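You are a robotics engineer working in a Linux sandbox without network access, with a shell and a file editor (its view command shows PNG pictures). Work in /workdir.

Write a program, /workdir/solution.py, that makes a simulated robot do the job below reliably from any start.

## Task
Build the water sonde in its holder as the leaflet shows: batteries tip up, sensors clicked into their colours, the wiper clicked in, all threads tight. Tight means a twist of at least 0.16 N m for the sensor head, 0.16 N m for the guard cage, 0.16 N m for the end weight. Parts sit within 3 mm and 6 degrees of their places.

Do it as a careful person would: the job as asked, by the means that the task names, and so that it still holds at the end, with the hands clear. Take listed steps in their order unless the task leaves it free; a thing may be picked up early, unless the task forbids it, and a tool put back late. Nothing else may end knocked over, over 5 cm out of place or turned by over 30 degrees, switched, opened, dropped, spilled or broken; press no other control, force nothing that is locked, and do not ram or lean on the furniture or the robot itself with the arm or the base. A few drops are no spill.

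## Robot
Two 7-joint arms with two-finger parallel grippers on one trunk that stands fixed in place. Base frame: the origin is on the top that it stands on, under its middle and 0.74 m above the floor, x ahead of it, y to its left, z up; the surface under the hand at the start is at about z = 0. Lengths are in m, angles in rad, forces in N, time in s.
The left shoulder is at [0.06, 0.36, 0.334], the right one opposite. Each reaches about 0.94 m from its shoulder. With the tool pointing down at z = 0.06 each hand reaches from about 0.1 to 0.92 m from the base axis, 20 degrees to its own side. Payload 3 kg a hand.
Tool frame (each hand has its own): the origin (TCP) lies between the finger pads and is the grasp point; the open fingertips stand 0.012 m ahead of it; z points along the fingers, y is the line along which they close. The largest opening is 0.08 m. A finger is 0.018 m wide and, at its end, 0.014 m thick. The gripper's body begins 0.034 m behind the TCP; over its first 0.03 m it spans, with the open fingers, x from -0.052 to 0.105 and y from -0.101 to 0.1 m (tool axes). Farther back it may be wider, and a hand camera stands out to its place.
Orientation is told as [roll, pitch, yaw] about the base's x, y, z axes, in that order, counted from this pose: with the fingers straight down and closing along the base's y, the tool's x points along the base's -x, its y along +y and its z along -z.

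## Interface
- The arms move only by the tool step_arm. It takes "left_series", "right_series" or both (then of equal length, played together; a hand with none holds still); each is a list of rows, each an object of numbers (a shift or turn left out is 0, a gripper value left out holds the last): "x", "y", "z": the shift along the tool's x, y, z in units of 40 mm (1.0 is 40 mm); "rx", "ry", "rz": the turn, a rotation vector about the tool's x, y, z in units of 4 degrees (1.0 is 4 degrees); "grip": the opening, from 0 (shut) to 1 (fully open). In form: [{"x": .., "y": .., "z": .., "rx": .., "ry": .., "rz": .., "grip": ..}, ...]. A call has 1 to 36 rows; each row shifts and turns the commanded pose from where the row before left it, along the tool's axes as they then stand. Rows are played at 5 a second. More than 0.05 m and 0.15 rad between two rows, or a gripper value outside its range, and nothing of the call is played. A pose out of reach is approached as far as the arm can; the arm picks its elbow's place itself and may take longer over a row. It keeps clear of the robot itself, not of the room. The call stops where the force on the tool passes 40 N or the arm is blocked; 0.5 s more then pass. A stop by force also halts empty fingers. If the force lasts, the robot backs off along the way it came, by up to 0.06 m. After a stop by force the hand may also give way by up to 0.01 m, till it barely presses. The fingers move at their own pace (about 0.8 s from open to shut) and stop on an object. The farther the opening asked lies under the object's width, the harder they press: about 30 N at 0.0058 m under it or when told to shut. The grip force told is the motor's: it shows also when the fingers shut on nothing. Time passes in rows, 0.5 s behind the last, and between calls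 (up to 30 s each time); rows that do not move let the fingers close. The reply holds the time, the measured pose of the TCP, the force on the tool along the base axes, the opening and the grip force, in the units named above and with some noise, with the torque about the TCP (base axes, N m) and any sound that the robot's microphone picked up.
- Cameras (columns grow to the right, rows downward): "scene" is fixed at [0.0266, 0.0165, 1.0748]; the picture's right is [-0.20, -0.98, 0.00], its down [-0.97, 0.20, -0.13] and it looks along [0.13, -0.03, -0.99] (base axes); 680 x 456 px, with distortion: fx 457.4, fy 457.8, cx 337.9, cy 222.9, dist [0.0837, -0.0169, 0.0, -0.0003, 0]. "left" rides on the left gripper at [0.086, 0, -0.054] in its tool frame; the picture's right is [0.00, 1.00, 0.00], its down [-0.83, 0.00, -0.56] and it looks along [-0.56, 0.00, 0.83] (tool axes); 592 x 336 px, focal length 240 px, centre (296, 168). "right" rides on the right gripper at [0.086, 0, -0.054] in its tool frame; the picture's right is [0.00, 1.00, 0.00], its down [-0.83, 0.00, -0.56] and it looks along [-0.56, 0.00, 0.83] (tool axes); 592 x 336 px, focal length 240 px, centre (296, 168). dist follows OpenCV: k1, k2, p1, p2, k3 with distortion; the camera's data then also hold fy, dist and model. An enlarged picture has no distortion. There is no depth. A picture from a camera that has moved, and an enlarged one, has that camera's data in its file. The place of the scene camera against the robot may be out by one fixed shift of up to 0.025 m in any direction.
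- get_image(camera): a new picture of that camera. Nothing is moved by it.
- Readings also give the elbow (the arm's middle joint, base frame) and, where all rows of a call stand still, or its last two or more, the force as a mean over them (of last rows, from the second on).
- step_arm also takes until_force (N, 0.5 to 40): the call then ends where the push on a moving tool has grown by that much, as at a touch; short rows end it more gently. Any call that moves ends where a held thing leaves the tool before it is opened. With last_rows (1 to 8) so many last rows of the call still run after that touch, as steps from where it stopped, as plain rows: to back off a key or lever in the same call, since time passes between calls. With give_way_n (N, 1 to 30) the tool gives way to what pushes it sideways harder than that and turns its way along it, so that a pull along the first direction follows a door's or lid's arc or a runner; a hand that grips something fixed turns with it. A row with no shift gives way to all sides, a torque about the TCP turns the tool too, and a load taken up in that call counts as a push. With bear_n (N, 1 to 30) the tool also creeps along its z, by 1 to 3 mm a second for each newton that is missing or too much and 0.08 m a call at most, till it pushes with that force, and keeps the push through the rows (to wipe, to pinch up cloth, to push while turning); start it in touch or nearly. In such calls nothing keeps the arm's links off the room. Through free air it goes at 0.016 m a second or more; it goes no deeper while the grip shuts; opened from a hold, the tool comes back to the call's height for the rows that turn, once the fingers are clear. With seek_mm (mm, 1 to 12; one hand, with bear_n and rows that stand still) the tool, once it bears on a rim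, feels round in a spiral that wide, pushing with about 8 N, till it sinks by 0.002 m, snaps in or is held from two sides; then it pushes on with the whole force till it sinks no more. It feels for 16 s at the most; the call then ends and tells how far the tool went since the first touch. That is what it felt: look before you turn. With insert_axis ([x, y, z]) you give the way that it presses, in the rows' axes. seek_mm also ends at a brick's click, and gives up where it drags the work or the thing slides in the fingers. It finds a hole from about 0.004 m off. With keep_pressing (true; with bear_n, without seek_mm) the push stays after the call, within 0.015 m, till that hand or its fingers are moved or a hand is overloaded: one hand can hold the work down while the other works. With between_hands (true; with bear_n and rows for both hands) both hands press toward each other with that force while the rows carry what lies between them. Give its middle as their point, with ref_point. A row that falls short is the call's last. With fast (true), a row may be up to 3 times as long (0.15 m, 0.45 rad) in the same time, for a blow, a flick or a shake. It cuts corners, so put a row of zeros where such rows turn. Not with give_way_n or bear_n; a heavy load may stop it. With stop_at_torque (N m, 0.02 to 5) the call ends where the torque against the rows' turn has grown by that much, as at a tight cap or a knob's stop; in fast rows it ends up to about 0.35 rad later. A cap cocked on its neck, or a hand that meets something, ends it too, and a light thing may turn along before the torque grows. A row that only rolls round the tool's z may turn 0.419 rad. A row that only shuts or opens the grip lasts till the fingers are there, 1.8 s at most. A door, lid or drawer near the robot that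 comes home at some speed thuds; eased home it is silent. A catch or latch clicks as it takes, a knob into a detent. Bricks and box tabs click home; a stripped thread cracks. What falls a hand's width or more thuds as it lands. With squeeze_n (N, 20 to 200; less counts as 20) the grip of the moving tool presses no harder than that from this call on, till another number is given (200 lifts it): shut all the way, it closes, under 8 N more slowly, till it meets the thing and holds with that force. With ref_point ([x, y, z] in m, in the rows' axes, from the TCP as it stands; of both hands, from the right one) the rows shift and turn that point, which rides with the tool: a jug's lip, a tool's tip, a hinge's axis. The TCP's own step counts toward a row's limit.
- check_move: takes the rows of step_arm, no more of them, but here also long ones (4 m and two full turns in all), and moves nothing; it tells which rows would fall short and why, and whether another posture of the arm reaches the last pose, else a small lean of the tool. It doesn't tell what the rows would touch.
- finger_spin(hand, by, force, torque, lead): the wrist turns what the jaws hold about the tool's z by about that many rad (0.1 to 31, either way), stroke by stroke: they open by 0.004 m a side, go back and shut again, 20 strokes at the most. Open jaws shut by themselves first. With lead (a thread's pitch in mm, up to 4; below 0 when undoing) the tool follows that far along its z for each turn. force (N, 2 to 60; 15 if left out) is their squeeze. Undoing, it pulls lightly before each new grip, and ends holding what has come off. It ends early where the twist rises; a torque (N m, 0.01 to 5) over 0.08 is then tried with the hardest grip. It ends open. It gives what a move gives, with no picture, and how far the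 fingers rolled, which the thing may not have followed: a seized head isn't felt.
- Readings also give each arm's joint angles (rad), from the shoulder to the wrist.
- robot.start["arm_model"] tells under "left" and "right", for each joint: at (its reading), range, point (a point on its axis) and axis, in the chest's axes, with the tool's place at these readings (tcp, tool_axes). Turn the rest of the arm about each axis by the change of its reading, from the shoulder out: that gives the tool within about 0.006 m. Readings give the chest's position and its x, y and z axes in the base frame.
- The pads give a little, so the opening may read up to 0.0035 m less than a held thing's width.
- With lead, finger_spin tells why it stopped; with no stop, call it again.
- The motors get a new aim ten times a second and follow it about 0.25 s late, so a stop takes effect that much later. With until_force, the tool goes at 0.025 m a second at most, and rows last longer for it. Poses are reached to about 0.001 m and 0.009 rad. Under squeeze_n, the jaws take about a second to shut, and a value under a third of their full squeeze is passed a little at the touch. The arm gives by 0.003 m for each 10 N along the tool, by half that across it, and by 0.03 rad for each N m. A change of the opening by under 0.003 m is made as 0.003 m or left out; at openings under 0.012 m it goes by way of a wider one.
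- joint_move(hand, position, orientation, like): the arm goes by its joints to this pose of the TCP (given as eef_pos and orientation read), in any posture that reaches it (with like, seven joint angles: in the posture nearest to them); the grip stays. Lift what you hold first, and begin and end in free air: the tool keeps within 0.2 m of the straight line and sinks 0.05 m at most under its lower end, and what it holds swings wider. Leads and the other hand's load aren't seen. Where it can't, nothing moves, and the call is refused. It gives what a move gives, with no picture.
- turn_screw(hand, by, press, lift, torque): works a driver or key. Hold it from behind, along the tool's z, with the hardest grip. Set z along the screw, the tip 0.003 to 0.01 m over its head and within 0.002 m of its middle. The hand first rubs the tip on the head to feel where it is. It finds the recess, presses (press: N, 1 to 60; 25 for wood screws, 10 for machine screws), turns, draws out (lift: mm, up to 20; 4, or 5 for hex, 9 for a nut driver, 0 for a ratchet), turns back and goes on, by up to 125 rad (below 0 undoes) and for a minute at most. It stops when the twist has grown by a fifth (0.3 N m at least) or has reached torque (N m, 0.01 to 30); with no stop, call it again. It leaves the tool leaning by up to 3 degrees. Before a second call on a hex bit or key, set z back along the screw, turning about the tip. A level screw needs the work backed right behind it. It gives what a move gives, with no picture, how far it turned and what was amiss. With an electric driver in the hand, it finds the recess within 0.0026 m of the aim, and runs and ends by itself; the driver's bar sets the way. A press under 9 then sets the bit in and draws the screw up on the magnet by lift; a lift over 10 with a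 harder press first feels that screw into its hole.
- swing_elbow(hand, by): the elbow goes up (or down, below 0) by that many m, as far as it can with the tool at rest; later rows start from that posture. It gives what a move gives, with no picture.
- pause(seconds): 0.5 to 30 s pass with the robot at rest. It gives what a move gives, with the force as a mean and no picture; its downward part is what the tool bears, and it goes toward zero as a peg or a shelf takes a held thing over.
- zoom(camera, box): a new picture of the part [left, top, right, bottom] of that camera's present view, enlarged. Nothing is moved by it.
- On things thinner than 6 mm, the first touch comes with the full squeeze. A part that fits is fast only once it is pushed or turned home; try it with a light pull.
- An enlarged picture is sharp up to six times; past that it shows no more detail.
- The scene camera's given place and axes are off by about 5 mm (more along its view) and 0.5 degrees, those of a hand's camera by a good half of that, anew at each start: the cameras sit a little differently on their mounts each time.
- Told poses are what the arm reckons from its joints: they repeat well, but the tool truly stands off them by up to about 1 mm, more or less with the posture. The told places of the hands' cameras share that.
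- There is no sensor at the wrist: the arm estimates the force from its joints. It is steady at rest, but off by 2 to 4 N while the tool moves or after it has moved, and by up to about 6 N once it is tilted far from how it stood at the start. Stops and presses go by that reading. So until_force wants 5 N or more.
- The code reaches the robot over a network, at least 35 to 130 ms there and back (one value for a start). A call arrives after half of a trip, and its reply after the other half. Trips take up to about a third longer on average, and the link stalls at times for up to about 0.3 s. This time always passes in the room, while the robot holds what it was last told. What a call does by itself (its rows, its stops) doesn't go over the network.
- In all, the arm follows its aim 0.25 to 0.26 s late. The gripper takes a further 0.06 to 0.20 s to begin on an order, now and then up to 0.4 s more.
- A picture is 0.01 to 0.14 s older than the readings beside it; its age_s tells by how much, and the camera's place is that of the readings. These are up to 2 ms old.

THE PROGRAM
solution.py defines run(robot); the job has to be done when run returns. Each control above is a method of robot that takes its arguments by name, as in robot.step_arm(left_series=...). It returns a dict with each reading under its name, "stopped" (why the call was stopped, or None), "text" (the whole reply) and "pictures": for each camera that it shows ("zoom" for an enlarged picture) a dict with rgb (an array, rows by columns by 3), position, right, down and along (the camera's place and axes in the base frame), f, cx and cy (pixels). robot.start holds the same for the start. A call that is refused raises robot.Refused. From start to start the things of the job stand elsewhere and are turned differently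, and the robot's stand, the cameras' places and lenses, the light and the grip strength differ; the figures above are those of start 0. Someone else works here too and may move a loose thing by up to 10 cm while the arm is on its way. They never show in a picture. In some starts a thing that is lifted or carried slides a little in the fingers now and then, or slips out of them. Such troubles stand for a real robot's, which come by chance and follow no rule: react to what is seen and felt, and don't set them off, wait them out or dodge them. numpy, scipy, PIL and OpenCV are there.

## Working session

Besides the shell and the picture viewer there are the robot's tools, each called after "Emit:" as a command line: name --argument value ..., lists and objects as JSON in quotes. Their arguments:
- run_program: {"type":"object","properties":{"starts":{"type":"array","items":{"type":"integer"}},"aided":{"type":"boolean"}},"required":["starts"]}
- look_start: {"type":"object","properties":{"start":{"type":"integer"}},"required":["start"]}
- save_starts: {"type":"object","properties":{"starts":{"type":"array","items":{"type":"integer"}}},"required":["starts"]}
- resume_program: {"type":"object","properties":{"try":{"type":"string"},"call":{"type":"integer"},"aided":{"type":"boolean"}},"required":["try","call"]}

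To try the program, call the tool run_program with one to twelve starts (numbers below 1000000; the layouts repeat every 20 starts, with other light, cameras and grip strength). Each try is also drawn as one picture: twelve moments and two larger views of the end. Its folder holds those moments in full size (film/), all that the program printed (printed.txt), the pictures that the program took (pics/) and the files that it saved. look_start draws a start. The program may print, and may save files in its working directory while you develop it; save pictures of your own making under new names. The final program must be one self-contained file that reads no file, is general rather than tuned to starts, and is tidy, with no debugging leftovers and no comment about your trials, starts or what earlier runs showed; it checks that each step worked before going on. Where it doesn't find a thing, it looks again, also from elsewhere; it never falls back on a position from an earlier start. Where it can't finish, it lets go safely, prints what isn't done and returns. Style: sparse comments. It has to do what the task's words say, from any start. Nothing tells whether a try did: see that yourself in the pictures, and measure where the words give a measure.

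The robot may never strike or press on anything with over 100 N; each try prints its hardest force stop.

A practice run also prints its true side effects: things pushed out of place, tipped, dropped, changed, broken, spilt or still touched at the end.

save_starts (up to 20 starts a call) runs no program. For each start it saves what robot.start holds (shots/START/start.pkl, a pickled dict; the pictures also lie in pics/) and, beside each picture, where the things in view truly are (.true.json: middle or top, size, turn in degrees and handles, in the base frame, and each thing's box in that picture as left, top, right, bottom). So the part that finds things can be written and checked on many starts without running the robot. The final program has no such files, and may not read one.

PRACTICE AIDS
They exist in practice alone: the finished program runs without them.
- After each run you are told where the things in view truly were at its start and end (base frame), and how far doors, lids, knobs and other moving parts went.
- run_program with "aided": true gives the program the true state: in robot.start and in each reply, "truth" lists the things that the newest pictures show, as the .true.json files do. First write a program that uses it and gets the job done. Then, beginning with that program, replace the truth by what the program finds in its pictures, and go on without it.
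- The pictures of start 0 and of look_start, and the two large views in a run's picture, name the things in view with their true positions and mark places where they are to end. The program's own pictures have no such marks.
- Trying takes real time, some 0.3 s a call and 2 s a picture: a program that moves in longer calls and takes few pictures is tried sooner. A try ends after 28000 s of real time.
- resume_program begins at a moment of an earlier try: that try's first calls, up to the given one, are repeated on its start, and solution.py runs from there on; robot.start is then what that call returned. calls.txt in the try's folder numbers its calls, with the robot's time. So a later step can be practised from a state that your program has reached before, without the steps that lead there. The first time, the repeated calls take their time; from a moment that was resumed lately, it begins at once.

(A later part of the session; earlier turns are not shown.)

```bash
cd /workdir && cat src/a_base.py src/b_shapes.py src/c_vision.py
```

```text
"""Builds the water sonde in its holder. Lengths are in m unless a table says mm."""
import copy
import itertools
from contextlib import contextmanager, suppress
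from dataclasses import dataclass, replace
from functools import cached_property

import cv2
import numpy as np
from scipy.sparse.csgraph import dijkstra
from scipy.spatial import cKDTree
from scipy.spatial.transform import Rotation

MM = 0.001
X, Y, Z = np.eye(3)
DOWN = np.diag([-1.0, 1.0, -1.0])
HANDS = ("left", "right")


class Trouble(Exception):
    """A step did not work; it may be tried again."""


def unit(v):
    return v / np.maximum(np.linalg.norm(v, axis=-1, keepdims=True), 1e-12)


def norm(v):
    return float(np.linalg.norm(v))


def turn(vector):
    return Rotation.from_rotvec(vector).as_matrix()


def rotvec(matrix):
    return Rotation.from_matrix(matrix).as_rotvec()


def angle(a, b):
    return float(np.arccos(np.clip(unit(a) @ unit(b), -1, 1)))


def swing(a, b):
    """The shortest turn that takes direction a to direction b."""
    axis = np.cross(a, b)
    if norm(axis) < 1e-9:
        axis = np.cross(a, X if abs(a[0]) < 0.9 else Y)
    return turn(unit(axis) * angle(a, b))


def circle(count, start=0.0):
    t = start + np.arange(count) * 2 * np.pi / count
    return np.stack([np.cos(t), np.sin(t), 0 * t], 1)


class Pose:
    """A place p and axes r (columns)."""

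    def __init__(self, p, r=None):
        self.p = np.array(p, float)
        self.r = np.eye(3) if r is None else np.array(r, float)

    def __matmul__(self, other):
        return Pose(self.p + self.r @ other.p, self.r @ other.r)

    def __call__(self, points):
        return np.asarray(points) @ self.r.T + self.p

    def inverse(self):
        return Pose(-self.p @ self.r, self.r.T)

    def local(self, points):
        return (np.asarray(points) - self.p) @ self.r

    def moved(self, shift):
        return Pose(self.p + shift, self.r)

    def turned(self, rotation, about):
        return Pose(about + rotation @ (self.p - about), rotation @ self.r)

    @property
    def axis(self):
        return self.r[:, 2]

    @property
    def yaw(self):
        return float(np.arctan2(self.r[1, 0], self.r[0, 0]))


def upright(p, yaw=0.0):
    return Pose(p, turn(Z * yaw))


def from_above(p, yaw):
    return Pose(p, turn(Z * yaw) @ DOWN)


# ---------------------------------------------------------------- shapes

class Drum:
    """A cylinder along z, in mm. With no height it is a mark on a face."""

    def __init__(self, low, high, radius, colour, at=(0, 0, 0), sharp=True):
        self.mark, self.colour, self.sharp = high == low, colour, sharp
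        self.centre = np.array([at[0], at[1], (low + high) / 2]) * MM
        self.half = np.array([radius, radius, (high - low) / 2 + (0.1 / radius if self.mark else 0)]) * MM

    def span(self, eye, rays, shrink):
        """Where each ray enters and leaves."""
        eye, (radius, _, half) = eye - self.centre, self.half - shrink
        a = rays[:, 0] ** 2 + rays[:, 1] ** 2
        b = rays[:, :2] @ eye[:2]
        square = b * b - a * (eye[:2] @ eye[:2] - radius ** 2)
        root = np.sqrt(np.maximum(square, 0))
        middle, spread = -eye[2] / rays[:, 2], half / abs(rays[:, 2])
        return np.maximum((-b - root) / a, middle - spread), np.minimum((-b + root) / a, middle + spread)

    def edges(self, eye):
        """Points on the rims and flanks as seen from the eye, and the edges' directions."""
        eye, (radius, _, half) = eye - self.centre, self.half
        bearing = np.arctan2(eye[1], eye[0])
        ring = circle(int(np.clip(radius / MM * 3, 16, 48)), bearing)
        points = [ring * radius + Z * z for z in ([half] if self.mark else [-half, half])]
        along = [np.cross(Z, ring)] * len(points)
        if not self.mark:
            heights = np.linspace(-half, half, int(np.clip(half / MM, 6, 16)))[1:-1, None] * Z
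            for side in (-1, 1):
                flank = circle(1, bearing + side * np.arccos(min(1, radius / max(norm(eye[:2]), 1e-9))))
                points.append(flank * radius + heights)
                along.append(np.tile(Z, (len(heights), 1)))
        return np.vstack(points) + self.centre, np.vstack(along)

    def skin(self, step):
        radius, _, half = self.half
        points = [circle(int(max(8, 6.3 * radius / step))) * radius + Z * z for z in spaced(-half, half, step)]
        for r in spaced(0, radius, step)[:-1]:
            points += [circle(1 + int(6.3 * r / step)) * r + Z * z for z in (-half, half)]
        return np.vstack(points) + self.centre


class Box:
    """A box between two corners, in mm."""
    mark = False

    def __init__(self, low, high, colour, sharp=True):
        self.centre = (np.array(low) + high) / 2 * MM
        self.half = abs(np.array(high) - low) / 2 * MM
        self.colour, self.sharp = colour, sharp

    def span(self, eye, rays, shrink):
        middle, spread = (self.centre - eye) / rays, (self.half - shrink) / abs(rays)
        return (middle - spread).max(1), (middle + spread).min(1)

    def edges(self, eye):
        points, along = [], []
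        for k, direction in enumerate(np.eye(3)):
            run = np.linspace(-0.75, 0.75, int(np.clip(self.half[k] / MM / 2, 2, 14)))[:, None] * direction
            for corner in itertools.product((-1.0, 1.0), repeat=2):
                points.append(self.centre + self.half * (np.insert(corner, k, 0) + run))
                along.append(np.tile(direction, (len(run), 1)))
        return np.vstack(points), np.vstack(along)

    def skin(self, step):
        points = np.stack(np.meshgrid(*[spaced(-h, h, step) for h in self.half]), -1).reshape(-1, 3)
        return points[(abs(points) > self.half - 1e-9).any(1)] + self.centre


def spaced(low, high, step):
    return np.linspace(low, high, 1 + int(np.ceil(abs(high - low) / step)))


def cast(solids, eye, rays, shrink=0.0):
    """How far each ray gets, and the index of the solid that it meets (-1 for none)."""
    rays = np.where(abs(rays) < 1e-9, 1e-9, rays)
    depth, index = np.full(len(rays), np.inf), np.full(len(rays), -1)
    for k, solid in enumerate(solids):
        near, far = solid.span(eye, rays, shrink)
        hit = (near < far) & (near > 0) & (near < depth)
        depth[hit], index[hit] = near[hit], k
    return depth, index


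@dataclass(eq=False)
class Kind:
    """A sort of thing. Its frame stands in its foot, with z along it. Figures in mm."""
    solids: list
    length: float
    cue: str                 # the colour that a search starts from
    period: float = 0.0      # turn about z after which it looks the same; 0: round
    grip: float = 0.0        # where the TCP is when it is held from its top
    sides: tuple = ()        # where it can be held when it lies
    lying: tuple = ()        # heights of its axis at foot and top when it lies
    stands: tuple = (1,)     # 1: it can stand on its foot, -1: on its top

    def __post_init__(self):
        self.length, self.grip = self.length * MM, self.grip * MM
        self.bodies = [s for s in self.solids if not s.mark]
        self.skin = np.vstack([s.skin(0.006 if s.half.max() < 0.045 else 0.01) for s in self.bodies])
        self.middle, self.slim = Z * self.length / 2, self.width(0, self.length) < 0.02
        self.size = float(np.linalg.norm(self.skin - self.middle, axis=1).max())
        self.step = float(np.clip(max(min(s.half[:2].max() for s in self.bodies[:2]) / 4.5, self.size / 18), 0.003, 0.009))

    def width(self, low, high):
        """The largest diameter between two heights."""
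        drums = [s for s in self.bodies if isinstance(s, Drum)]
        return 2 * max([s.half[0] for s in drums if abs(s.centre[2] - (low + high) / 2) < s.half[2] + abs(high - low) / 2],
                       default=0.0)


def sensor(colour, length):
    solids = [Drum(1, 12, 3.7, "any"), Drum(12, 28, 6.05, "plain"), Drum(28, length, 6.05, colour),
              Drum(length, length, 3.3, "any", sharp=False)]
    return Kind(solids, length, colour, grip=length - 4, sides=(20,), lying=(6, 6), stands=())


SENSOR_COLOURS = ("red", "yellow", "green", "white")
CELL_HOLES, SENSOR_HOLES, RINGS = circle(4) * 15.4, circle(4) * 16.6, 59.3

HOLDER = Kind([Box((-49.1, -59.8, 0), (49.1, 59.8, 9.5), "grey")]
              + [Box((s * 26, -33.15, 9.5), (s * 33.15, 33.15, 20.85), "black") for s in (-1, 1)]
              + [Box((-33.15, s * 26, 9.5), (33.15, s * 33.15, 20.85), "black") for s in (-1, 1)], 21, "grey", np.pi)
HOUSING = Kind([Box((-24.15, -24.15, 0), (24.15, 24.15, 14.4), "black"), Drum(14.4, 62.7, 29, "blue"),
                Drum(62.7, 74, 25.75, "black"), Drum(74, 74, 4.55, "black")]
               + [Drum(74, 74, 7.3, "black", at) for at in CELL_HOLES],
               74, "blue", np.pi / 2, grip=54, sides=(28,), lying=(29, 29), stands=(1, -1))
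CAPSULE = Kind([Drum(0, 52, 4.2, "orange"), Drum(52, 61.2, 7.2, "orange")],
               61, "orange", grip=61, sides=(16,), lying=(4, 7.3), stands=(-1,))
BATTERY = Kind([Drum(0, 36.5, 7, "green"), Drum(36.5, 49.5, 7, "white")],
               50, "green", grip=48, sides=(11,), lying=(7, 7), stands=(1, -1))
HEAD = Kind([Drum(0, 46.6, 29, "blue"), Drum(46.6, 58, 25.6, "black")]
            + [Drum(RINGS, RINGS, 8, colour, at) for at, colour in zip(SENSOR_HOLES, SENSOR_COLOURS)]
            + [Drum(RINGS, RINGS, 5, "black", at) for at in SENSOR_HOLES],
            58, "blue", 2 * np.pi, grip=40, sides=(12,), lying=(29, 29), stands=(1, -1))
SENSORS = [sensor(colour, length) for colour, length in zip(SENSOR_COLOURS, (53, 61, 69, 77))]
WIPER = Kind([Drum(0, 11, 3.76, "white"), Drum(11, 82, 5.08, "white"), Drum(82, 94, 6.7, "black"),
              Box((-22, -2.5, 82), (22, 2.5, 86), "black")] + [Box((s * 10, -2, 78), (s * 21, 2, 82), "yellow") for s in (-1, 1)],
             94, "black", np.pi, grip=95, sides=(40, 25, 55, 70, 12), lying=(4.8, 7), stands=(-1,))
CAGE = Kind([Drum(0, 18, 29, "black"), Drum(18, 80.5, 29, "any", sharp=False), Drum(80.5, 98.5, 29, "black")],
            98.5, "black", grip=94, sides=(10,), lying=(29, 29))
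WEIGHT = Kind([Drum(0, 7.7, 25.5, "any"), Drum(7.7, 17.7, 29.2, "any"), Drum(17.7, 17.7, 27, "white", sharp=False)],
              20, "white", grip=21.5, sides=(-5,), stands=(1, -1))
BLOCKS = [Kind([Box((-68, -48, 0), (68, 48, top), "any"), Box((-68, -48, top), (68, 48, top + 0.1), "plain", sharp=False)],
               top, "plain", np.pi) for top in (23, 29)]
HOLE_FLOOR = 5 * MM
LEAFLET = Kind([Box((0, -220, 0), (1, 220, 282), "white")], 282, "white")
LEAFLET_LEAN = turn(Y * np.radians(20))


# ---------------------------------------------------------------- pictures

# Mean and spread of red - green, blue - green and of the brightness over the mat's, on a logit scale.
PALETTE = {"mat": ((-0.37, -0.26, -0.1), (0.085, 0.075, 0.6)),
           "black": ((0.0, 0.05, -1.7), (0.14, 0.14, 0.65)),
           "grey": ((0.0, 0.01, 0.55), (0.11, 0.12, 0.7)),
           "blue": ((-0.7, 0.88, -1.1), (0.3, 0.35, 0.8)),
           "green": ((-1.06, -0.77, -1.1), (0.3, 0.25, 0.8)),
           "red": ((1.45, -0.01, -0.8), (0.55, 0.14, 0.8)),
           "yellow": ((0.21, -1.34, 0.0), (0.14, 0.5, 0.9)),
           "orange": ((0.98, -1.09, 0.05), (0.35, 0.35, 0.9))}
LOOKS = {**{name: k for k, name in enumerate(PALETTE)}, "white": 2, "plain": len(PALETTE), "any": -1}
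UNSURE = 0.25


def logit(rgb):
    return np.log((rgb + 15) / (285 - rgb))


class View:
    """A picture without distortion, with the place of its camera."""

    def __init__(self, rgb, eye, f, centre):
        self.rgb, self.eye, self.f, self.centre = rgb, eye, f, np.array(centre, float)
        self.size = np.array(rgb.shape[1::-1])
        self.hidden = np.zeros(rgb.shape[:2], np.uint8)
        self.hidden[[0, -1]] = self.hidden[:, [0, -1]] = 1
        self.screens, self.tint = [], np.ones(3)

    @classmethod
    def of(cls, picture):
        axes = Rotation.from_matrix(np.array([picture["right"], picture["down"], picture["along"]]).T)
        return cls(picture["rgb"], Pose(picture["position"], axes.as_matrix()), picture["f"],
                   (picture["cx"] - 0.5, picture["cy"] - 0.5))

    def project(self, points):
        seen = self.eye.local(points)
        return seen[..., :2] / np.maximum(seen[..., 2:], 1e-3) * self.f + self.centre

    def rays(self, pixels):
        return np.insert((pixels - self.centre) / self.f, 2, 1, -1) @ self.eye.r.T

    def cells(self, places, offsets=np.zeros((1, 3))):
        """The flat index of the pixel on which each offset from each place falls."""
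        x, y, z = np.float32(self.eye.local(places).T)[:, :, None] + np.float32((offsets @ self.eye.r).T)[:, None]
        scale = np.float32(self.f) / np.maximum(z, np.float32(1e-3))
        column, row = (np.clip(a * scale + np.float32(c + 0.5), 0, np.float32(n - 1)).astype(np.int32)
                       for a, c, n in zip((x, y), self.centre, self.size))
        return row * np.int32(self.size[0]) + column

    def hide(self, points, grow=0.0):
        """Leave the outline of these points out of later searches."""
        points = points[self.eye.local(points)[:, 2] > 0.01]
        if len(points) > 2:
            hull = cv2.convexHull(np.clip(self.project(points), -9000, 9000).astype(np.int32))
            cv2.fillConvexPoly(self.hidden, hull, 1)
            width = 2 * grow * self.f / self.eye.local(points)[:, 2].mean()
            cv2.polylines(self.hidden, [hull], True, 1, max(1, int(width)))

    def without(self, outlines):
        """A twin of the view in which these are hidden as well."""
        twin = copy.copy(self)
        twin.odds, twin.tones, twin.hidden = self.odds, self.tones, self.hidden.copy()
        for points in outlines:
            twin.hide(points, 0.002)
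        return twin

    @property
    def smooth(self):
        return cv2.GaussianBlur(self.rgb.astype(np.float32), (0, 0), 0.8)

    @cached_property
    def tones(self):
        return logit(self.smooth)

    def own_tint(self):
        """The camera's colour cast, from a view of the table, where the least green pixels show white and grey things."""
        pixels = self.smooth[self.hidden == 0][::23]
        pixels = pixels[(pixels.min(1) > 30) & (pixels.max(1) < 250)]
        ratios = pixels / pixels[:, 1:2]
        return np.median(ratios[ratios.prod(1) >= np.percentile(ratios.prod(1), 85)], 0)

    @cached_property
    def odds(self):
        """For each pixel, how likely each of the looks is, from 0 to 255."""
        gains = np.float32(self.tint.mean() / self.tint)
        red, green, blue = logit(np.minimum(self.smooth * gains, 255 * gains.min())).reshape(-1, 3).T
        marks = np.stack([red - green, blue - green, (red + green + blue) / 3])
        some, means = marks[:, ::23][:, self.hidden.ravel()[::23] == 0], np.float32([mean for mean, _ in PALETTE.values()])
        mat = some[:, (abs(some[:2] - means[0, :2, None]) < 0.2).all(0)]
        if mat.size > 0.03 * some.size:
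            means[0, :2] = np.median(mat[:2], 1)
        means[:, 2] += np.median(mat[2] if mat.size > 0.03 * some.size else marks[2])
        fits = np.empty((len(PALETTE) + 1, marks.shape[1]), np.float32)
        for fit, mean, (_, spread) in zip(fits, means, PALETTE.values()):
            near = 1 / (1 + sum(((mark - m) / s) ** 2 for mark, m, s in zip(marks, mean, spread)) / 6)
            fit[:] = near * (near * near) ** 2
        fits[-1] = fits[LOOKS["black"]] + fits[LOOKS["grey"]]
        fits *= 255 / fits[:-1].sum(0)
        return fits.astype(np.uint8)


def table_view(tiles):
    """Joins pictures from one place into a view straight down, at a millimetre a pixel on the table."""
    eye, size = Pose(tiles[0].eye.p, np.array([-Y, -X, -Z]).T), (1100, 900)
    whole = View(np.zeros((size[1], size[0], 3), np.uint8), eye, eye.p[2] / MM, (550, 860 - eye.p[0] / MM))
    whole.hidden[:] = 1
    corners = np.float32([[0, 0], [1, 0], [1, 1], [0, 1]]) * np.float32(size)
    for tile in tiles:
        warp = cv2.getPerspectiveTransform(np.float32(tile.project(eye.p + whole.rays(corners))), corners)
        inside = cv2.warpPerspective(1 - tile.hidden, warp, size, flags=cv2.INTER_NEAREST) > 0
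        whole.rgb[inside] = cv2.warpPerspective(tile.rgb, warp, size)[inside]
        whole.hidden[inside] = 0
    whole.hidden[[0, -1]] = whole.hidden[:, [0, -1]] = 1
    return whole


# ---------------------------------------------------------------- finding things by their colours

class Stencil:
    """Sample points of a thing as one view would show it: their colours, and pairs that straddle its edges.

    What lies under the height cut is taken as hidden.
    """

    def __init__(self, view, kind, pose, step, cut):
        pixels = view.project(pose(kind.skin[::3]))
        pitch = step * view.f / max(view.eye.local(pose(kind.middle))[2], 0.03)
        low, high = pixels.min(0) - 3 * pitch, pixels.max(0) + 3 * pitch
        pitch = max(pitch, (high - low).max() / 110)
        grid = np.stack(np.meshgrid(*[np.arange(a, b, pitch) for a, b in zip(low, high)]), -1)
        rays = view.rays(grid.reshape(-1, 2))
        depth, index = cast(kind.solids, pose.local(view.eye.p), rays @ pose.r)
        index[view.eye.p[2] + rays[:, 2] * depth < cut] = -1
        looks = np.array([LOOKS[s.colour] for s in kind.solids] + [-2])[index]
        rng = np.random.default_rng(0)

        def points(cells, at):
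            return view.eye.p + rays[cells] * depth[at, None] - pose.p

        self.groups = []
        for look in np.unique(looks[looks >= 0]):
            cells = rng.permutation(np.flatnonzero(looks == look))
            self.groups.append((look, points(cells[:36], cells[:36]), (len(cells) / (looks >= 0).sum()) ** 0.7))
        number = np.arange(len(looks)).reshape(grid.shape[:2])
        a = np.concatenate([number[2:].ravel(), number[:, 2:].ravel()])
        b = np.concatenate([number[:-2].ravel(), number[:, :-2].ravel()])
        a, b = np.where(looks[a] > looks[b], [a, b], [b, a])
        straddle = rng.permutation(np.flatnonzero((looks[a] >= 0) & (looks[a] != looks[b])))[:60]
        self.pairs = points(a[straddle], a[straddle]), points(b[straddle], a[straddle])
        self.around = (2 * self.pairs[1] - self.pairs[0])[index[b[straddle]] < 0]
        self.ground = [LOOKS["mat"]] + [LOOKS["plain"]] * (cut > 0)

    def scores(self, view, places, quick=False):
        """How well the thing fits at each place, from 0 to 1. A quick look skips places that lack a main colour."""
        hidden, tones = view.hidden.ravel(), view.tones.reshape(-1, 3)
        result, live = np.zeros(len(places)), np.arange(len(places))
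        if not self.groups or len(self.pairs[0]) == 0:
            return result
        for count, least in ((5, 0.15), (16, 0.3)) if quick else ():
            for look, points, weight in self.groups:
                if weight > 0.3:
                    live = live[view.odds[look][view.cells(places[live], points[:count])].mean(1) > 255 * least]
        places, logs = places[live], 0.0
        for look, points, weight in self.groups:
            cells = view.cells(places, points)
            logs += weight * np.log(np.where(hidden[cells], UNSURE, view.odds[look][cells] / 255).mean(1) + 0.02)
        colour = np.exp(logs / sum(weight for _, _, weight in self.groups))
        inner, outer = (view.cells(places, points) for points in self.pairs)
        change = abs(tones[inner] - tones[outer])
        contrast = np.minimum(np.maximum(np.maximum(change[..., 0], change[..., 1]), change[..., 2]) / 0.35, 1) ** 2
        contrast = np.where(hidden[inner] | hidden[outer], UNSURE, contrast).mean(1) + 0.02
        around = view.cells(places, self.around)
        ground = np.where(hidden[around], 0.6, sum(view.odds[look][around] / 255 for look in self.ground))
        result[live] = (colour * contrast) ** 0.6 * ((ground.sum(1) + 1) / (around.shape[1] + 1)) ** 0.35
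        return result


def grid_round(middle, reach, step):
    line = np.arange(-np.ceil(reach / step), np.ceil(reach / step) + 1) * step
    grid = np.stack(np.broadcast_arrays(line[:, None], line, 0.0), -1).reshape(-1, 3)
    return middle + grid[np.linalg.norm(grid, axis=1) <= reach + step / 2]


def search(view, kind, poses, places, step, cut=-1.0, count=3):
    """The best fits as (score, pose): each pose is tried with its middle over each of the places."""
    far = max(norm(view.eye.p - places.mean(0)), 0.1)
    patches = np.unique(np.round((places[:, :2] - places[:, :2].mean(0)) / (0.3 * far)), axis=0, return_inverse=True)[1].ravel()
    found = []
    for patch in range(patches.max() + 1):
        here = places[patches == patch]
        for pose in poses:
            feet = (here - pose.r @ kind.middle) * [1, 1, 0] + Z * pose.p[2]
            scores = Stencil(view, kind, Pose(feet.mean(0), pose.r), step * 0.6, cut).scores(view, feet, quick=True)
            for _ in range(min(count, 3)):
                best = scores.argmax()
                if scores[best] > 0.2:
                    found.append((scores[best], Pose(feet[best], pose.r)))
                scores[np.linalg.norm(feet - feet[best], axis=1) < 3 * step] = 0
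    chosen = []
    for score, pose in sorted(found, key=lambda fit: -fit[0]):
        twins = [p for p in chosen if norm(p(kind.middle) - pose(kind.middle)) < 3 * step and angle(p.axis, pose.axis) < 1]
        if not twins and len(chosen) < count:
            chosen.append(pose)
    return sorted((polish(view, kind, pose, step, cut) for pose in chosen), key=lambda fit: -fit[0])


def polish(view, kind, pose, step, cut):
    turns = kind.period > 0 or abs(pose.axis[2]) < 0.9
    score = 0.0
    for part in (0.5, 0.25):
        fits = []
        for yaw in np.array([-1, 0, 1] if turns else [0]) * min(0.3, 1.2 * step / kind.size) * part:
            tried = pose.turned(turn(Z * yaw), pose(kind.middle))
            feet = grid_round(tried.p, 2.3 * step * part, step * part)
            scores = Stencil(view, kind, tried, min(step * 0.45, 0.0025), cut).scores(view, feet)
            fits.append((scores.max(), Pose(feet[scores.argmax()], tried.r)))
        score, pose = max(fits, key=lambda fit: fit[0])
    return score, pose


# ---------------------------------------------------------------- measuring things by their edges

def outline(view, kind, pose):
    """Edge points of the thing that the view shows, in the thing's frame, and their directions."""
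    eye = pose.local(view.eye.p)
    edges = [solid.edges(eye) for solid in kind.solids if solid.sharp]
    points, along = (np.vstack(part) for part in zip(*edges))
    seen = cast(kind.bodies, eye, points - eye, 0.25 * MM)[0] >= 1
    for solids, place in view.screens:
        seen &= cast(solids, place.local(view.eye.p), (pose(points) - view.eye.p) @ place.r, -0.7 * MM)[0] >= 1
    pixels = view.project(pose(points))
    seen &= ((pixels > 5) & (pixels < view.size - 6)).all(1)
    return points[seen], along[seen]


def colour_match(view, kind, pose, pixels, normals, spots):
    """How well each spot would do as the edge, by the colours that the thing has on either side of it."""
    match, looks = 1.0, np.array([LOOKS[solid.colour] for solid in kind.solids] + [-1])
    for side in (-2.0 * normals, 2.0 * normals):
        look = looks[cast(kind.solids, pose.local(view.eye.p), view.rays(pixels + side) @ pose.r)[1], None]
        x, y = np.moveaxis(np.clip(np.round(spots + side[:, None]), 0, view.size - 1).astype(int), 2, 0)
        match = match * np.where(look < 0, 1, np.clip(view.odds[look, y * view.size[0] + x] / 150, 0.03, 1))
    return match


def edge_offsets(view, kind, pose, points, along, reach):
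    """For each point: the edge's normal in the picture (per mm), how far off the edge is (mm), and its weight."""
    pixels = view.project(pose(points))
    scale = view.f * MM / view.eye.local(pose(points))[:, 2]
    normals = unit(view.project(pose(points + 1e-4 * along)) - pixels)[:, ::-1] * [1, -1]
    span = np.ceil(reach * scale.mean())
    steps = np.arange(-span - 1.5, span + 2, 0.5)
    spots = (pixels[:, None] + steps[:, None] * normals[:, None]).astype(np.float32)
    profile = cv2.remap(view.tones, spots[..., 0], spots[..., 1], cv2.INTER_LINEAR, borderMode=cv2.BORDER_REPLICATE)
    slope = np.linalg.norm(profile[:, 2:] - profile[:, :-2], axis=2)
    peaks = (slope[:, 1:-1] >= slope[:, :-2]) & (slope[:, 1:-1] >= slope[:, 2:])
    peaks = peaks * colour_match(view, kind, pose, pixels, normals, spots[:, 2:-2])
    k = (peaks * slope[:, 1:-1] * np.exp(-0.5 * (steps[2:-2] / span) ** 2)).argmax(1) + 1
    i = np.arange(len(k))
    before, top, after = slope[i, k - 1], slope[i, k], slope[i, k + 1]
    offsets = steps[k + 1] + 0.25 * (before - after) / np.minimum(before - 2 * top + after, -1e-6)
    return normals / scale[:, None], offsets / scale, peaks[i, k - 1] * np.minimum(top / 0.16, 1) ** 2


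def fit_edges(views, kind, pose, slack, frame=None, reach=3.0, mount_slack=None):
    """Fits a thing's edges; slack tells how far it may shift (mm) and turn (degrees) along the frame's axes.

    Returns the pose, the share of its edges that were found there and, with mount_slack, the cameras' common error.
    """
    slack = np.concatenate([slack, np.zeros(6) if mount_slack is None else mount_slack]) * np.repeat([MM, np.pi / 180] * 2, 3)
    free = np.flatnonzero(slack)
    eyes, state, share = [view.eye for view in views], np.zeros(12), 0.0
    frame = frame or Pose(pose(kind.middle))

    def apply(x):
        for view, eye in zip(views, eyes):
            view.eye = eye @ Pose(x[6:9], turn(x[9:]))
        return pose.turned(turn(frame.r @ x[3:6]), frame.p).moved(frame.r @ x[:3])

    for span in (reach, reach * 0.7, max(reach * 0.4, 1.0), 0.8, 0.6, 0.6):
        rows, offsets, weights = [], [], []
        for view in views:
            placed = apply(state)
            points, along = outline(view, kind, placed)
            if len(points) > 3:
                pixels = view.project(placed(points))
                normals, offset, weight = edge_offsets(view, kind, placed, points, along, span)
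                shifts = [view.project(apply(state + 1e-3 * slack * np.eye(12)[k])(points)) - pixels for k in free]
                rows.append((np.array(shifts) * normals).sum(2).T / 1e-3)
                offsets.append(offset)
                weights.append(weight)
        if not rows:
            break
        rows, offsets, weights, change = np.vstack(rows), np.hstack(offsets), np.hstack(weights), np.zeros(len(free))
        for _ in range(6):
            w = weights / (1 + ((offsets - rows @ change) / (0.3 * span)) ** 2) ** 2 / 0.5 ** 2
            change = np.linalg.solve(rows.T @ (rows * w[:, None]) + np.eye(len(free)),
                                     rows.T @ (w * offsets) - state[free] / slack[free])
        state[free] += change * slack[free]
        share = float((np.sqrt(weights) * np.exp(-((offsets - rows @ change) / 0.6) ** 2)).mean())
    return apply(state), share, Pose(state[6:9], turn(state[9:]))
```

```bash
cd /workdir && cat src/d_arm.py
```

```text
# ---------------------------------------------------------------- the arms' geometry

class Chain:
    """Kinematics of one arm, for many postures at once."""

    def __init__(self, model, chest):
        self.at = np.array(model["at"])
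        self.low, self.high = np.array(model["range"]).T
        self.points, self.axes = np.array(model["point"]) + chest, unit(np.array(model["axis"]))
        self.tcp = np.array(model["tcp"]) + chest
        self.tool = Rotation.from_matrix(np.array(model["tool_axes"]).T).as_matrix()
        self.crosses = np.array([np.cross(np.eye(3), axis) for axis in self.axes])
        self.shoulder = self.points[0]

    def forward(self, q):
        """The tool's place and axes, and each joint's point and axis."""
        change = np.atleast_2d(q) - self.at
        r, shift = np.eye(3)[None], np.zeros((len(change), 3))
        points, axes = np.empty((2, len(change), 7, 3))
        for j, cross in enumerate(self.crosses):
            points[:, j], axes[:, j] = r @ self.points[j] + shift, r @ self.axes[j]
            t = change[:, j, None, None]
            r = r @ (np.eye(3) + np.sin(t) * cross + (1 - np.cos(t)) * (cross @ cross))
            shift = points[:, j] - r @ self.points[j]
        return r @ self.tcp + shift, r @ self.tool, points, axes

    def pose(self, q):
        p, r, _, _ = self.forward(q)
        return Pose(p[0], r[0])

    def solve(self, poses, q, rounds=8, wrap=False):
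        """Postures near q for these poses, and which of them are sound."""
        goal_p, goal_r = np.array([pose.p for pose in poses]), np.array([pose.r for pose in poses])
        q = np.array(np.broadcast_to(q, (len(poses), 7)))
        low, high = self.low + 0.02, self.high - 0.02
        for _ in range(rounds):
            p, r, points, axes = self.forward(q)
            error = np.hstack([goal_p - p, 0.4 * rotvec(goal_r @ r.transpose(0, 2, 1))])
            rates = np.concatenate([np.cross(axes, p[:, None] - points), 0.4 * axes], 2)
            step = (rates @ np.linalg.solve(rates.transpose(0, 2, 1) @ rates + 1e-4 * np.eye(6), error[..., None]))[..., 0]
            q += step / np.maximum(abs(step).max(1, keepdims=True) / 0.5, 1)
            q[:, :6] = np.clip(q[:, :6], low[:6], high[:6])
        if wrap:
            middle = (low[6] + high[6]) / 2
            q[:, 6] = (q[:, 6] - middle + np.pi) % (2 * np.pi) - np.pi + middle
        return q, (np.linalg.norm(error, axis=1) < 1e-3) & (self.room(q) > 0.06)

    def room(self, q):
        return np.minimum(q - self.low, self.high - q).min(-1)

    def postures(self, poses, swivels=(0.0, 0.7, -0.7, 1.4, -1.4)):
        """Sound postures for the poses with the elbow in several places, and the index of each one's pose."""
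        index = np.repeat(np.arange(len(poses)), len(swivels))
        swivel = np.tile(swivels, len(poses))
        wrist = np.array([pose(-0.2 * Z) for pose in poses])[index] - self.shoulder
        q = np.tile([0.0, 0.3, 0.0, 2.2, 0.0, 0.7, 0.0], (len(index), 1))
        q[:, 0], q[:, 2] = np.arctan2(wrist[:, 1], wrist[:, 0]) * self.axes[0, 2] - 0.8 * swivel, swivel
        _, r, _, axes = self.forward(q)
        goal = np.array([pose.r[:, 1] for pose in poses])[index]
        q[:, 6] = np.arctan2((np.cross(r[:, :, 1], goal) * axes[:, 6]).sum(1), (r[:, :, 1] * goal).sum(1))
        q, sound = self.solve([poses[k] for k in index], q, 14, wrap=True)
        return q[sound], index[sound]

    def strain(self, q):
        """A cost for awkward postures."""
        return 0.25 * abs(q[..., 2]) + 0.15 * abs(q[..., 4]) + 4 * np.maximum(0.3 - self.room(q), 0)

    def balls(self, q):
        """The tool's place and axes, and the centres of the balls that enclose the links."""
        p, r, points, axes = self.forward(q)
        upper, elbow, wrist, last, along = points[:, 2], points[:, 3], points[:, 4], points[:, 6], r[:, :, 2]
        fore = axes[:, 4] * np.sign(((wrist - elbow) * axes[:, 4]).sum(1, keepdims=True))
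        centres = [points[:, 0] + (upper - points[:, 0]) * t for t in (0.4, 0.6, 0.8)]
        centres += [elbow + axes[:, 3] * t for t in (-0.06, 0, 0.06)]
        centres += [wrist - fore * t for t in (0.31, 0.25, 0.19)]
        centres += [wrist - fore * t + axes[:, 5] * s for t in (0.13, 0.07) for s in (-0.06, 0, 0.06)]
        centres += [wrist + axes[:, 5] * s for s in (-0.065, 0, 0.065)]
        centres += [last - along * t for t in (0.15, 0.11, 0.07, 0.035)]
        return p, r, np.stack(centres, 1)


BALL_RADII = np.array([72] * 3 + [68] * 3 + [66] * 3 + [48] * 6 + [58] * 3 + [52, 52, 50, 50]) * MM
FOREARM, OPEN = 9, 0.08
HAND_BODY = [Box((-32, -102, -150), (32, 102, -34), "any"), Box((-53, -22, -80), (0, 22, -34), "any"),
             Box((0, -25, -110), (106, 25, -34), "any")]
POST = [Drum(0, 45, 51, "any"), Drum(45, 90, 42, "any"), Box((-90, -29, 88), (77, 29, 110), "any"),
        Drum(110, 780, 15, "any"), Box((-20, -50, 690), (50, 50, 780), "any")]
ARM_BASE = [Drum(0, 150, 78, "any"), Box((-160, -100, 0), (0, 100, 140), "any"), Drum(150, 250, 70, "any")]


def hand_solids(opening):
    half = opening / 2 / MM
    fingers = [Box((-9, s * half, -8), (9, s * (half + 14), 12), "any") for s in (-1, 1)]
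    fingers += [Box((-10, s * (half + 3), -26), (10, s * (half + 25), -8), "any") for s in (-1, 1)]
    return fingers + [Box((-12, -half - 30, -34), (12, half + 30, -26), "any")] + HAND_BODY


def skin_of(solids, step):
    return np.vstack([solid.skin(step) for solid in solids])


def ball_skins(centres, radii):
    k = np.arange(60) + 0.5
    z = 1 - k / 30
    sphere = np.stack([np.sqrt(1 - z * z) * np.cos(2.4 * k), np.sqrt(1 - z * z) * np.sin(2.4 * k), z], 1)
    return centres[:, None] + np.reshape(radii, (-1, 1, 1)) * sphere


def hand_slack(p, r, opening, points):
    """For each tool pose, the least room between the hand and the points, beyond what each piece must keep."""
    solids = hand_solids(opening)
    centres, halves = (np.float32([getattr(s, name) for s in solids]) for name in ("centre", "half"))
    keep = np.array([0.001] * 4 + [0.003] + [0.006] * len(HAND_BODY))
    slack = np.full(len(p), 0.06)
    for at in range(0, len(p), 12):
        here = slice(at, at + 12)
        near = points[((points > p[here].min(0) - 0.19) & (points < p[here].max(0) + 0.19)).all(1)]
        if len(near):
            local = np.float32(r[here].transpose(0, 2, 1) @ (near[None] - p[here, None]).transpose(0, 2, 1))
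            for centre, half, margin in zip(centres, halves, keep):
                out = np.maximum(abs(local - centre[:, None]) - half[:, None], 0)
                slack[here] = np.minimum(slack[here], np.sqrt((out * out).sum(1).min(1)) - margin)
    return slack


def foot_slack(p, r, opening, shoulder):
    """For each tool pose, the room beyond what the robot itself keeps between a hand and the foot of either arm."""
    finger = opening / 2 / MM + 8
    spots = np.array([(0, finger, 0), (0, -finger, 0), (0, 80, -53), (0, -80, -53), (0, 0, -68), (91, 0, -63)]) * MM
    x, y, z = np.moveaxis(p[:, None] + spots @ r.transpose(0, 2, 1), 2, 0)
    apart = np.linalg.norm([x - shoulder[0], abs(y) - abs(shoulder[1]), z - np.clip(z, 0.061, 0.118)], axis=0)
    return (apart - np.array([121.5, 121.5, 131, 131, 163, 124.5]) * MM).min(1)


class Obstacles:
    """What one arm has to keep clear of, as points."""

    def __init__(self, chain, points):
        base = np.vstack([skin_of(ARM_BASE, 0.02), Drum(260, 400, 100, "any").skin(0.02)]) + chain.shoulder * [1, 1, 0]
        self.chain, self.points = chain, np.vstack([points, base])
        self.others, self.all = cKDTree(points), cKDTree(self.points)

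    def slack(self, q, opening, load=None, floor=0.0):
        """For each posture, the room to spare; below 0 it is too close. The load is in the tool's frame."""
        p, r, balls = self.chain.balls(q)
        gaps = np.hstack([self.others.query(balls[:, :FOREARM], distance_upper_bound=0.15)[0],
                          self.all.query(balls[:, FOREARM:], distance_upper_bound=0.15)[0]])
        slack = (np.minimum(gaps, balls[:, :, 2]) - BALL_RADII).min(1) - 0.008
        slack = np.minimum(slack, foot_slack(p, r, opening, self.chain.shoulder))
        low = skin_of(hand_solids(opening), 1.0)
        if load is not None:
            carried = p[:, None] + load @ r.transpose(0, 2, 1)
            slack = np.minimum(slack, self.all.query(carried, distance_upper_bound=0.07)[0].min(1) - 0.005)
            low = np.vstack([low, load])
        heights = (p[:, 2, None] + r[:, 2] @ low.T).min(1) - floor
        slack = np.minimum(slack, np.where(heights < 0, heights, np.inf))
        live = slack > -0.005
        slack[live] = np.minimum(slack[live], hand_slack(p[live], r[live], opening, self.points))
        return slack

    def follow(self, q, ways, opening, load=None):
        """Takes each posture through its way, a list of poses. Returns the last postures and the least slacks."""
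        slack, q = np.full(len(q), np.inf), np.array(q)
        for poses in zip(*ways):
            live = np.flatnonzero(slack > 0)
            if len(live):
                q[live], sound = self.chain.solve([poses[k] for k in live], q[live], 5)
                slack[live] = np.minimum(slack[live], np.where(sound, self.slack(q[live], opening, load), -1))
        return q, slack

    def stops(self, start, goal, tight):
        """Postures worth passing through between these two."""
        nodes, shifts = [], [Z * rise for rise in (0.05, 0.12, 0.22)]
        shifts += [0.07 * side + Z * rise for side in circle(6) for rise in (0.03, 0.16)] * tight
        for q in (start, goal, (start + goal) / 2):
            shifted, sound = self.chain.solve([self.chain.pose(q).moved(shift) for shift in shifts], q, 10)
            nodes += list(shifted[sound])
        for first, roll in itertools.product(np.linspace(start[0], goal[0], 4), (start[6], goal[6])):
            nodes += [np.array([first, lean, 0, bend, 0, np.pi - lean - bend, roll]) for lean, bend in ((-0.55, 2.45), (-0.1, 2.0))]
        return np.array(nodes)

    def route(self, start, goal, opening, load, blocked=()):
        """Postures from start to goal between which the joints can move evenly, or None. Wide berths come first."""
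        chain, both = self.chain, np.array([start, goal])
        ends, end_slacks = chain.forward(both)[0], self.slack(both, opening, load)
        solid = np.vstack([skin_of(hand_solids(opening), 1.0)] + ([] if load is None else [load]))
        floor = min([0.09] + [chain.pose(q)(solid)[:, 2].min() - 0.012 for q in both])

        def free(q, growth, berth):
            apart = np.linalg.norm(chain.forward(q)[0][:, None] - ends, axis=2)
            roomy = self.slack(q, opening, load, floor) >= np.minimum((end_slacks + growth * apart).min(1), berth) - 0.003
            return roomy & np.all([abs(q - posture)[:, :4].max(1) > 0.06 for posture in blocked], 0)

        def passable(a, b, *rule):
            t = np.linspace(0, 1, 3 + int((abs(b - a) * [14, 14, 10, 12, 6, 6, 4]).max() * 1.6))[:, None]
            q = a + (b - a) * t
            p = chain.forward(q)[0]
            if np.linalg.norm(p - p[0] - (p[-1] - p[0]) * t, axis=1).max() > 0.17 or p[:, 2].min() < p[[0, -1], 2].min() - 0.04:
                return False
            return all(free(q[k::3], *rule).all() for k in (1, 2, 0))

        for tight, rule in ((False, (0.15, 0.025)), (True, (0.08, 0.015)), (True, (0.0, 0.004))):
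            nodes = self.stops(start, goal, tight)
            nodes = np.vstack([both, nodes[free(nodes, *rule)]])
            costs = abs(nodes[:, None] - nodes).max(2) + 0.7
            checked = set()
            for _ in range(200):
                total, before = dijkstra(costs, indices=0, return_predecessors=True)
                if not np.isfinite(total[1]):
                    break
                way = [1]
                while way[0] != 0:
                    way.insert(0, before[way[0]])
                for leg in zip(way, way[1:]):
                    if leg not in checked and not passable(nodes[leg[0]], nodes[leg[1]], *rule):
                        costs[leg] = np.inf
                        break
                    checked.add(leg)
                else:
                    return list(nodes[way[1:]])
        return None


# ---------------------------------------------------------------- driving an arm

class Slipped(Trouble):
    """The held part is gone."""


class Refused(Trouble):
    """The robot would not make a move."""


class Blocked(Trouble):
    """An arm cannot get to a posture on its route."""

    def __init__(self, posture):
        super().__init__("the way is blocked")
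        self.posture = posture


class Arm:
    def __init__(self, link, name):
        self.link, self.name = link, name
        self.chain = Chain(link.model[name], np.array(link.readings["chest position"]))
        self.aim = self.pose
        self.mount, self.tint = Pose(np.zeros(3)), None
        self.part = self.way = None
        self.dead_ends = []      # postures that led nowhere, and how far round them each joint is to stay

    def reading(self, what):
        return np.array(self.link.readings[f"{self.name}_{what}"], float)

    @property
    def pose(self):
        return Pose(self.reading("eef_pos"), Rotation.from_euler("xyz", self.reading("orientation")).as_matrix() @ DOWN)

    @property
    def q(self):
        return self.reading("joint angles")

    @property
    def width(self):
        return float(self.reading("width"))

    @property
    def load(self):
        return None if self.part is None else self.part.hold(self.part.kind.skin[::3])

    def skin(self, q=None, opening=None):
        """Points on the arm, the hand and what it holds."""
        p, r, balls = self.chain.balls(self.q if q is None else q)
        axis = self.chain.forward(self.q if q is None else q)[3][0, 1]
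        centres = np.vstack([balls[0], self.chain.shoulder + np.outer([-0.06, 0, 0.06], axis)])
        solids = hand_solids(self.width if opening is None else opening)
        hand = [skin_of(solids[:5], 0.005), skin_of(solids[5:], 0.012)] + ([] if self.part is None else [self.load])
        return np.vstack([ball_skins(centres, np.append(BALL_RADII, [0.075] * 3)).reshape(-1, 3),
                          skin_of(ARM_BASE, 0.02) + self.chain.shoulder * [1, 1, 0], Pose(p[0], r[0])(np.vstack(hand))])

    def command(self, control, aim, **arguments):
        """Runs a control that moves this arm and keeps track of the commanded pose."""
        reply = self.link.call(control, **arguments)
        pose = self.pose
        free = norm(self.reading("force")) < 7
        astray = free and (norm(pose.p - aim.p) > 0.003 or norm(rotvec(pose.r.T @ aim.r)) > 0.03)
        self.aim = pose if reply["stopped"] or astray else aim
        for arm in self.link.arms:
            if arm.part is not None and ("left the tool" in (reply["stopped"] or "") or arm.width < 0.004):
                part = arm.disown()
                part.lose(upset=True)
                raise Slipped(f"the {part.name} left the {arm.name} hand")
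        return reply

    def disown(self):
        part, self.part = self.part, None
        part.pose, part.hold = self.pose @ part.hold, None
        return part

    def rows(self, rows, aim=None, **options):
        return self.command("step_arm", aim or self.aim, **{self.name + "_series": rows}, **options)

    def move(self, goal, step=0.02, rest=0, **options):
        """Goes straight to a pose. Returns the last reply."""
        whole = rotvec(self.aim.r.T @ goal.r)
        count = max(1, int(np.ceil(max(norm(goal.p - self.aim.p) / step, norm(whole) / 0.12))))
        shift, spin = (goal.p - self.aim.p) / count, turn(whole / count)
        for done in range(0, count, 33):
            aim, rows = self.aim, []
            for _ in range(min(33, count - done)):
                row = np.append(shift @ aim.r / 0.04, np.degrees(whole / count) / 4)
                rows.append(dict(zip(("x", "y", "z", "rx", "ry", "rz"), row.tolist())))
                aim = Pose(aim.p + shift, aim.r @ spin)
            reply = self.rows(rows + [{"x": 0.0}] * rest, aim, **options)
            if reply["stopped"]:
                break
        return reply

    def go(self, goal, step=0.02, **options):
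        """Goes straight to a pose through free air."""
        for _ in range(2):
            reply = self.move(goal, step, **options)
            if norm(self.pose.p - goal.p) < 0.004:
                return
            if norm(self.reading("force")) > 8:
                break
        raise Trouble(f"the {self.name} hand did not get there: {reply['stopped'] or 'out of reach'}")

    def settle(self, goal):
        """Trims the place to a fraction of a millimetre."""
        for _ in range(3):
            error = goal.p - self.pose.p
            if norm(error - goal.axis * (error @ goal.axis)) < 0.0004 and norm(error) < 0.001:
                break
            self.move(self.aim.moved(0.8 * error))

    def roll(self, by, **options):
        count = max(1, int(np.ceil(abs(by) / 0.3)))
        return self.rows([{"rz": float(np.degrees(by / count) / 4)}] * count, self.aim @ upright(0 * Z, by), **options)

    def spin(self, by, **options):
        reply = self.command("finger_spin", self.aim, hand=self.name, by=by, **options)
        self.aim = self.pose
        return reply

    def close(self, squeeze=200):
        self.rows([{"grip": 0.0}] + [{"x": 0.0}] * 2, squeeze_n=squeeze)

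    def open(self, opening):
        for _ in range(2):
            if abs(self.width - opening) > 0.0025:
                self.rows([{"grip": float(np.clip(opening / OPEN, 0, 1))}, {"x": 0.0}], squeeze_n=200)
        if abs(self.width - min(opening, OPEN)) > 0.0045:
            raise Trouble(f"the {self.name} fingers are stuck")

    def swing_to(self, q, halvings=4):
        """Moves the joints evenly to a posture. Close to the other arm, where that is refused, it goes in short straight pieces."""
        goal = self.chain.pose(q)
        try:
            self.command("joint_move", goal, hand=self.name, position=goal.p.tolist(), like=q.tolist(),
                         orientation=Rotation.from_matrix(goal.r @ DOWN).as_euler("xyz").tolist())
        except Refused:
            if halvings and (norm(goal.p - self.pose.p) > 0.07 or norm(rotvec(goal.r.T @ self.pose.r)) > 0.4):
                self.swing_to((self.q + q) / 2, halvings - 1)
                self.swing_to(q, halvings - 1)
            else:
                self.move(goal)
        if norm(self.pose.p - goal.p) > 0.01:
            raise Blocked(q)

    def look(self, points):
        """A picture from the hand's camera, enlarged round these points."""
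        whole = self.link.hand_view(self.name, self.pose)
        pixels = np.clip(whole.project(points), 0, whole.size)
        low, high = pixels.min(0) - 8, pixels.max(0) + 8
        half = whole.size / 2 * np.clip(((high - low) / whole.size).max(), 0.2, 1)
        middle = np.clip((low + high) / 2, half, whole.size - half)
        return self.zoom(np.append(middle - half, middle + half))

    def zoom(self, box):
        reply = self.link.call("zoom", camera=self.name, box=np.round(box).astype(int).tolist())
        return self.view_of(reply["pictures"]["zoom"])

    def view_of(self, picture):
        view = View.of(picture)
        view.eye = view.eye @ self.mount
        if self.tint is not None:
            view.tint = self.tint
        fingers = hand_solids(self.width)[:5]
        view.screens.append((fingers, self.pose))
        for solid in fingers[:4]:
            view.hide(self.pose(solid.skin(1.0)), 0.002)
        return view


class Link:
    """The robot's controls and its latest readings."""

    def __init__(self, robot):
        self.robot, self.readings = robot, robot.start
        self.model = robot.start["arm_model"]
        self.cameras = {name: View.of(robot.start["pictures"][name]) for name in HANDS}
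        self.arms = [Arm(self, name) for name in HANDS]
        self.mounts = {arm.name: arm.pose.inverse() @ self.cameras[arm.name].eye for arm in self.arms}

    def call(self, control, **arguments):
        try:
            reply = getattr(self.robot, control)(**arguments)
        except self.robot.Refused as refusal:
            raise Refused(str(refusal)) from None
        if "left_eef_pos" in reply:
            self.readings = reply
        return reply

    def hand_view(self, name, pose):
        """The geometry of a hand camera's view with the tool at that pose."""
        first = self.cameras[name]
        return View(first.rgb, pose @ self.mounts[name], first.f, first.centre)
```

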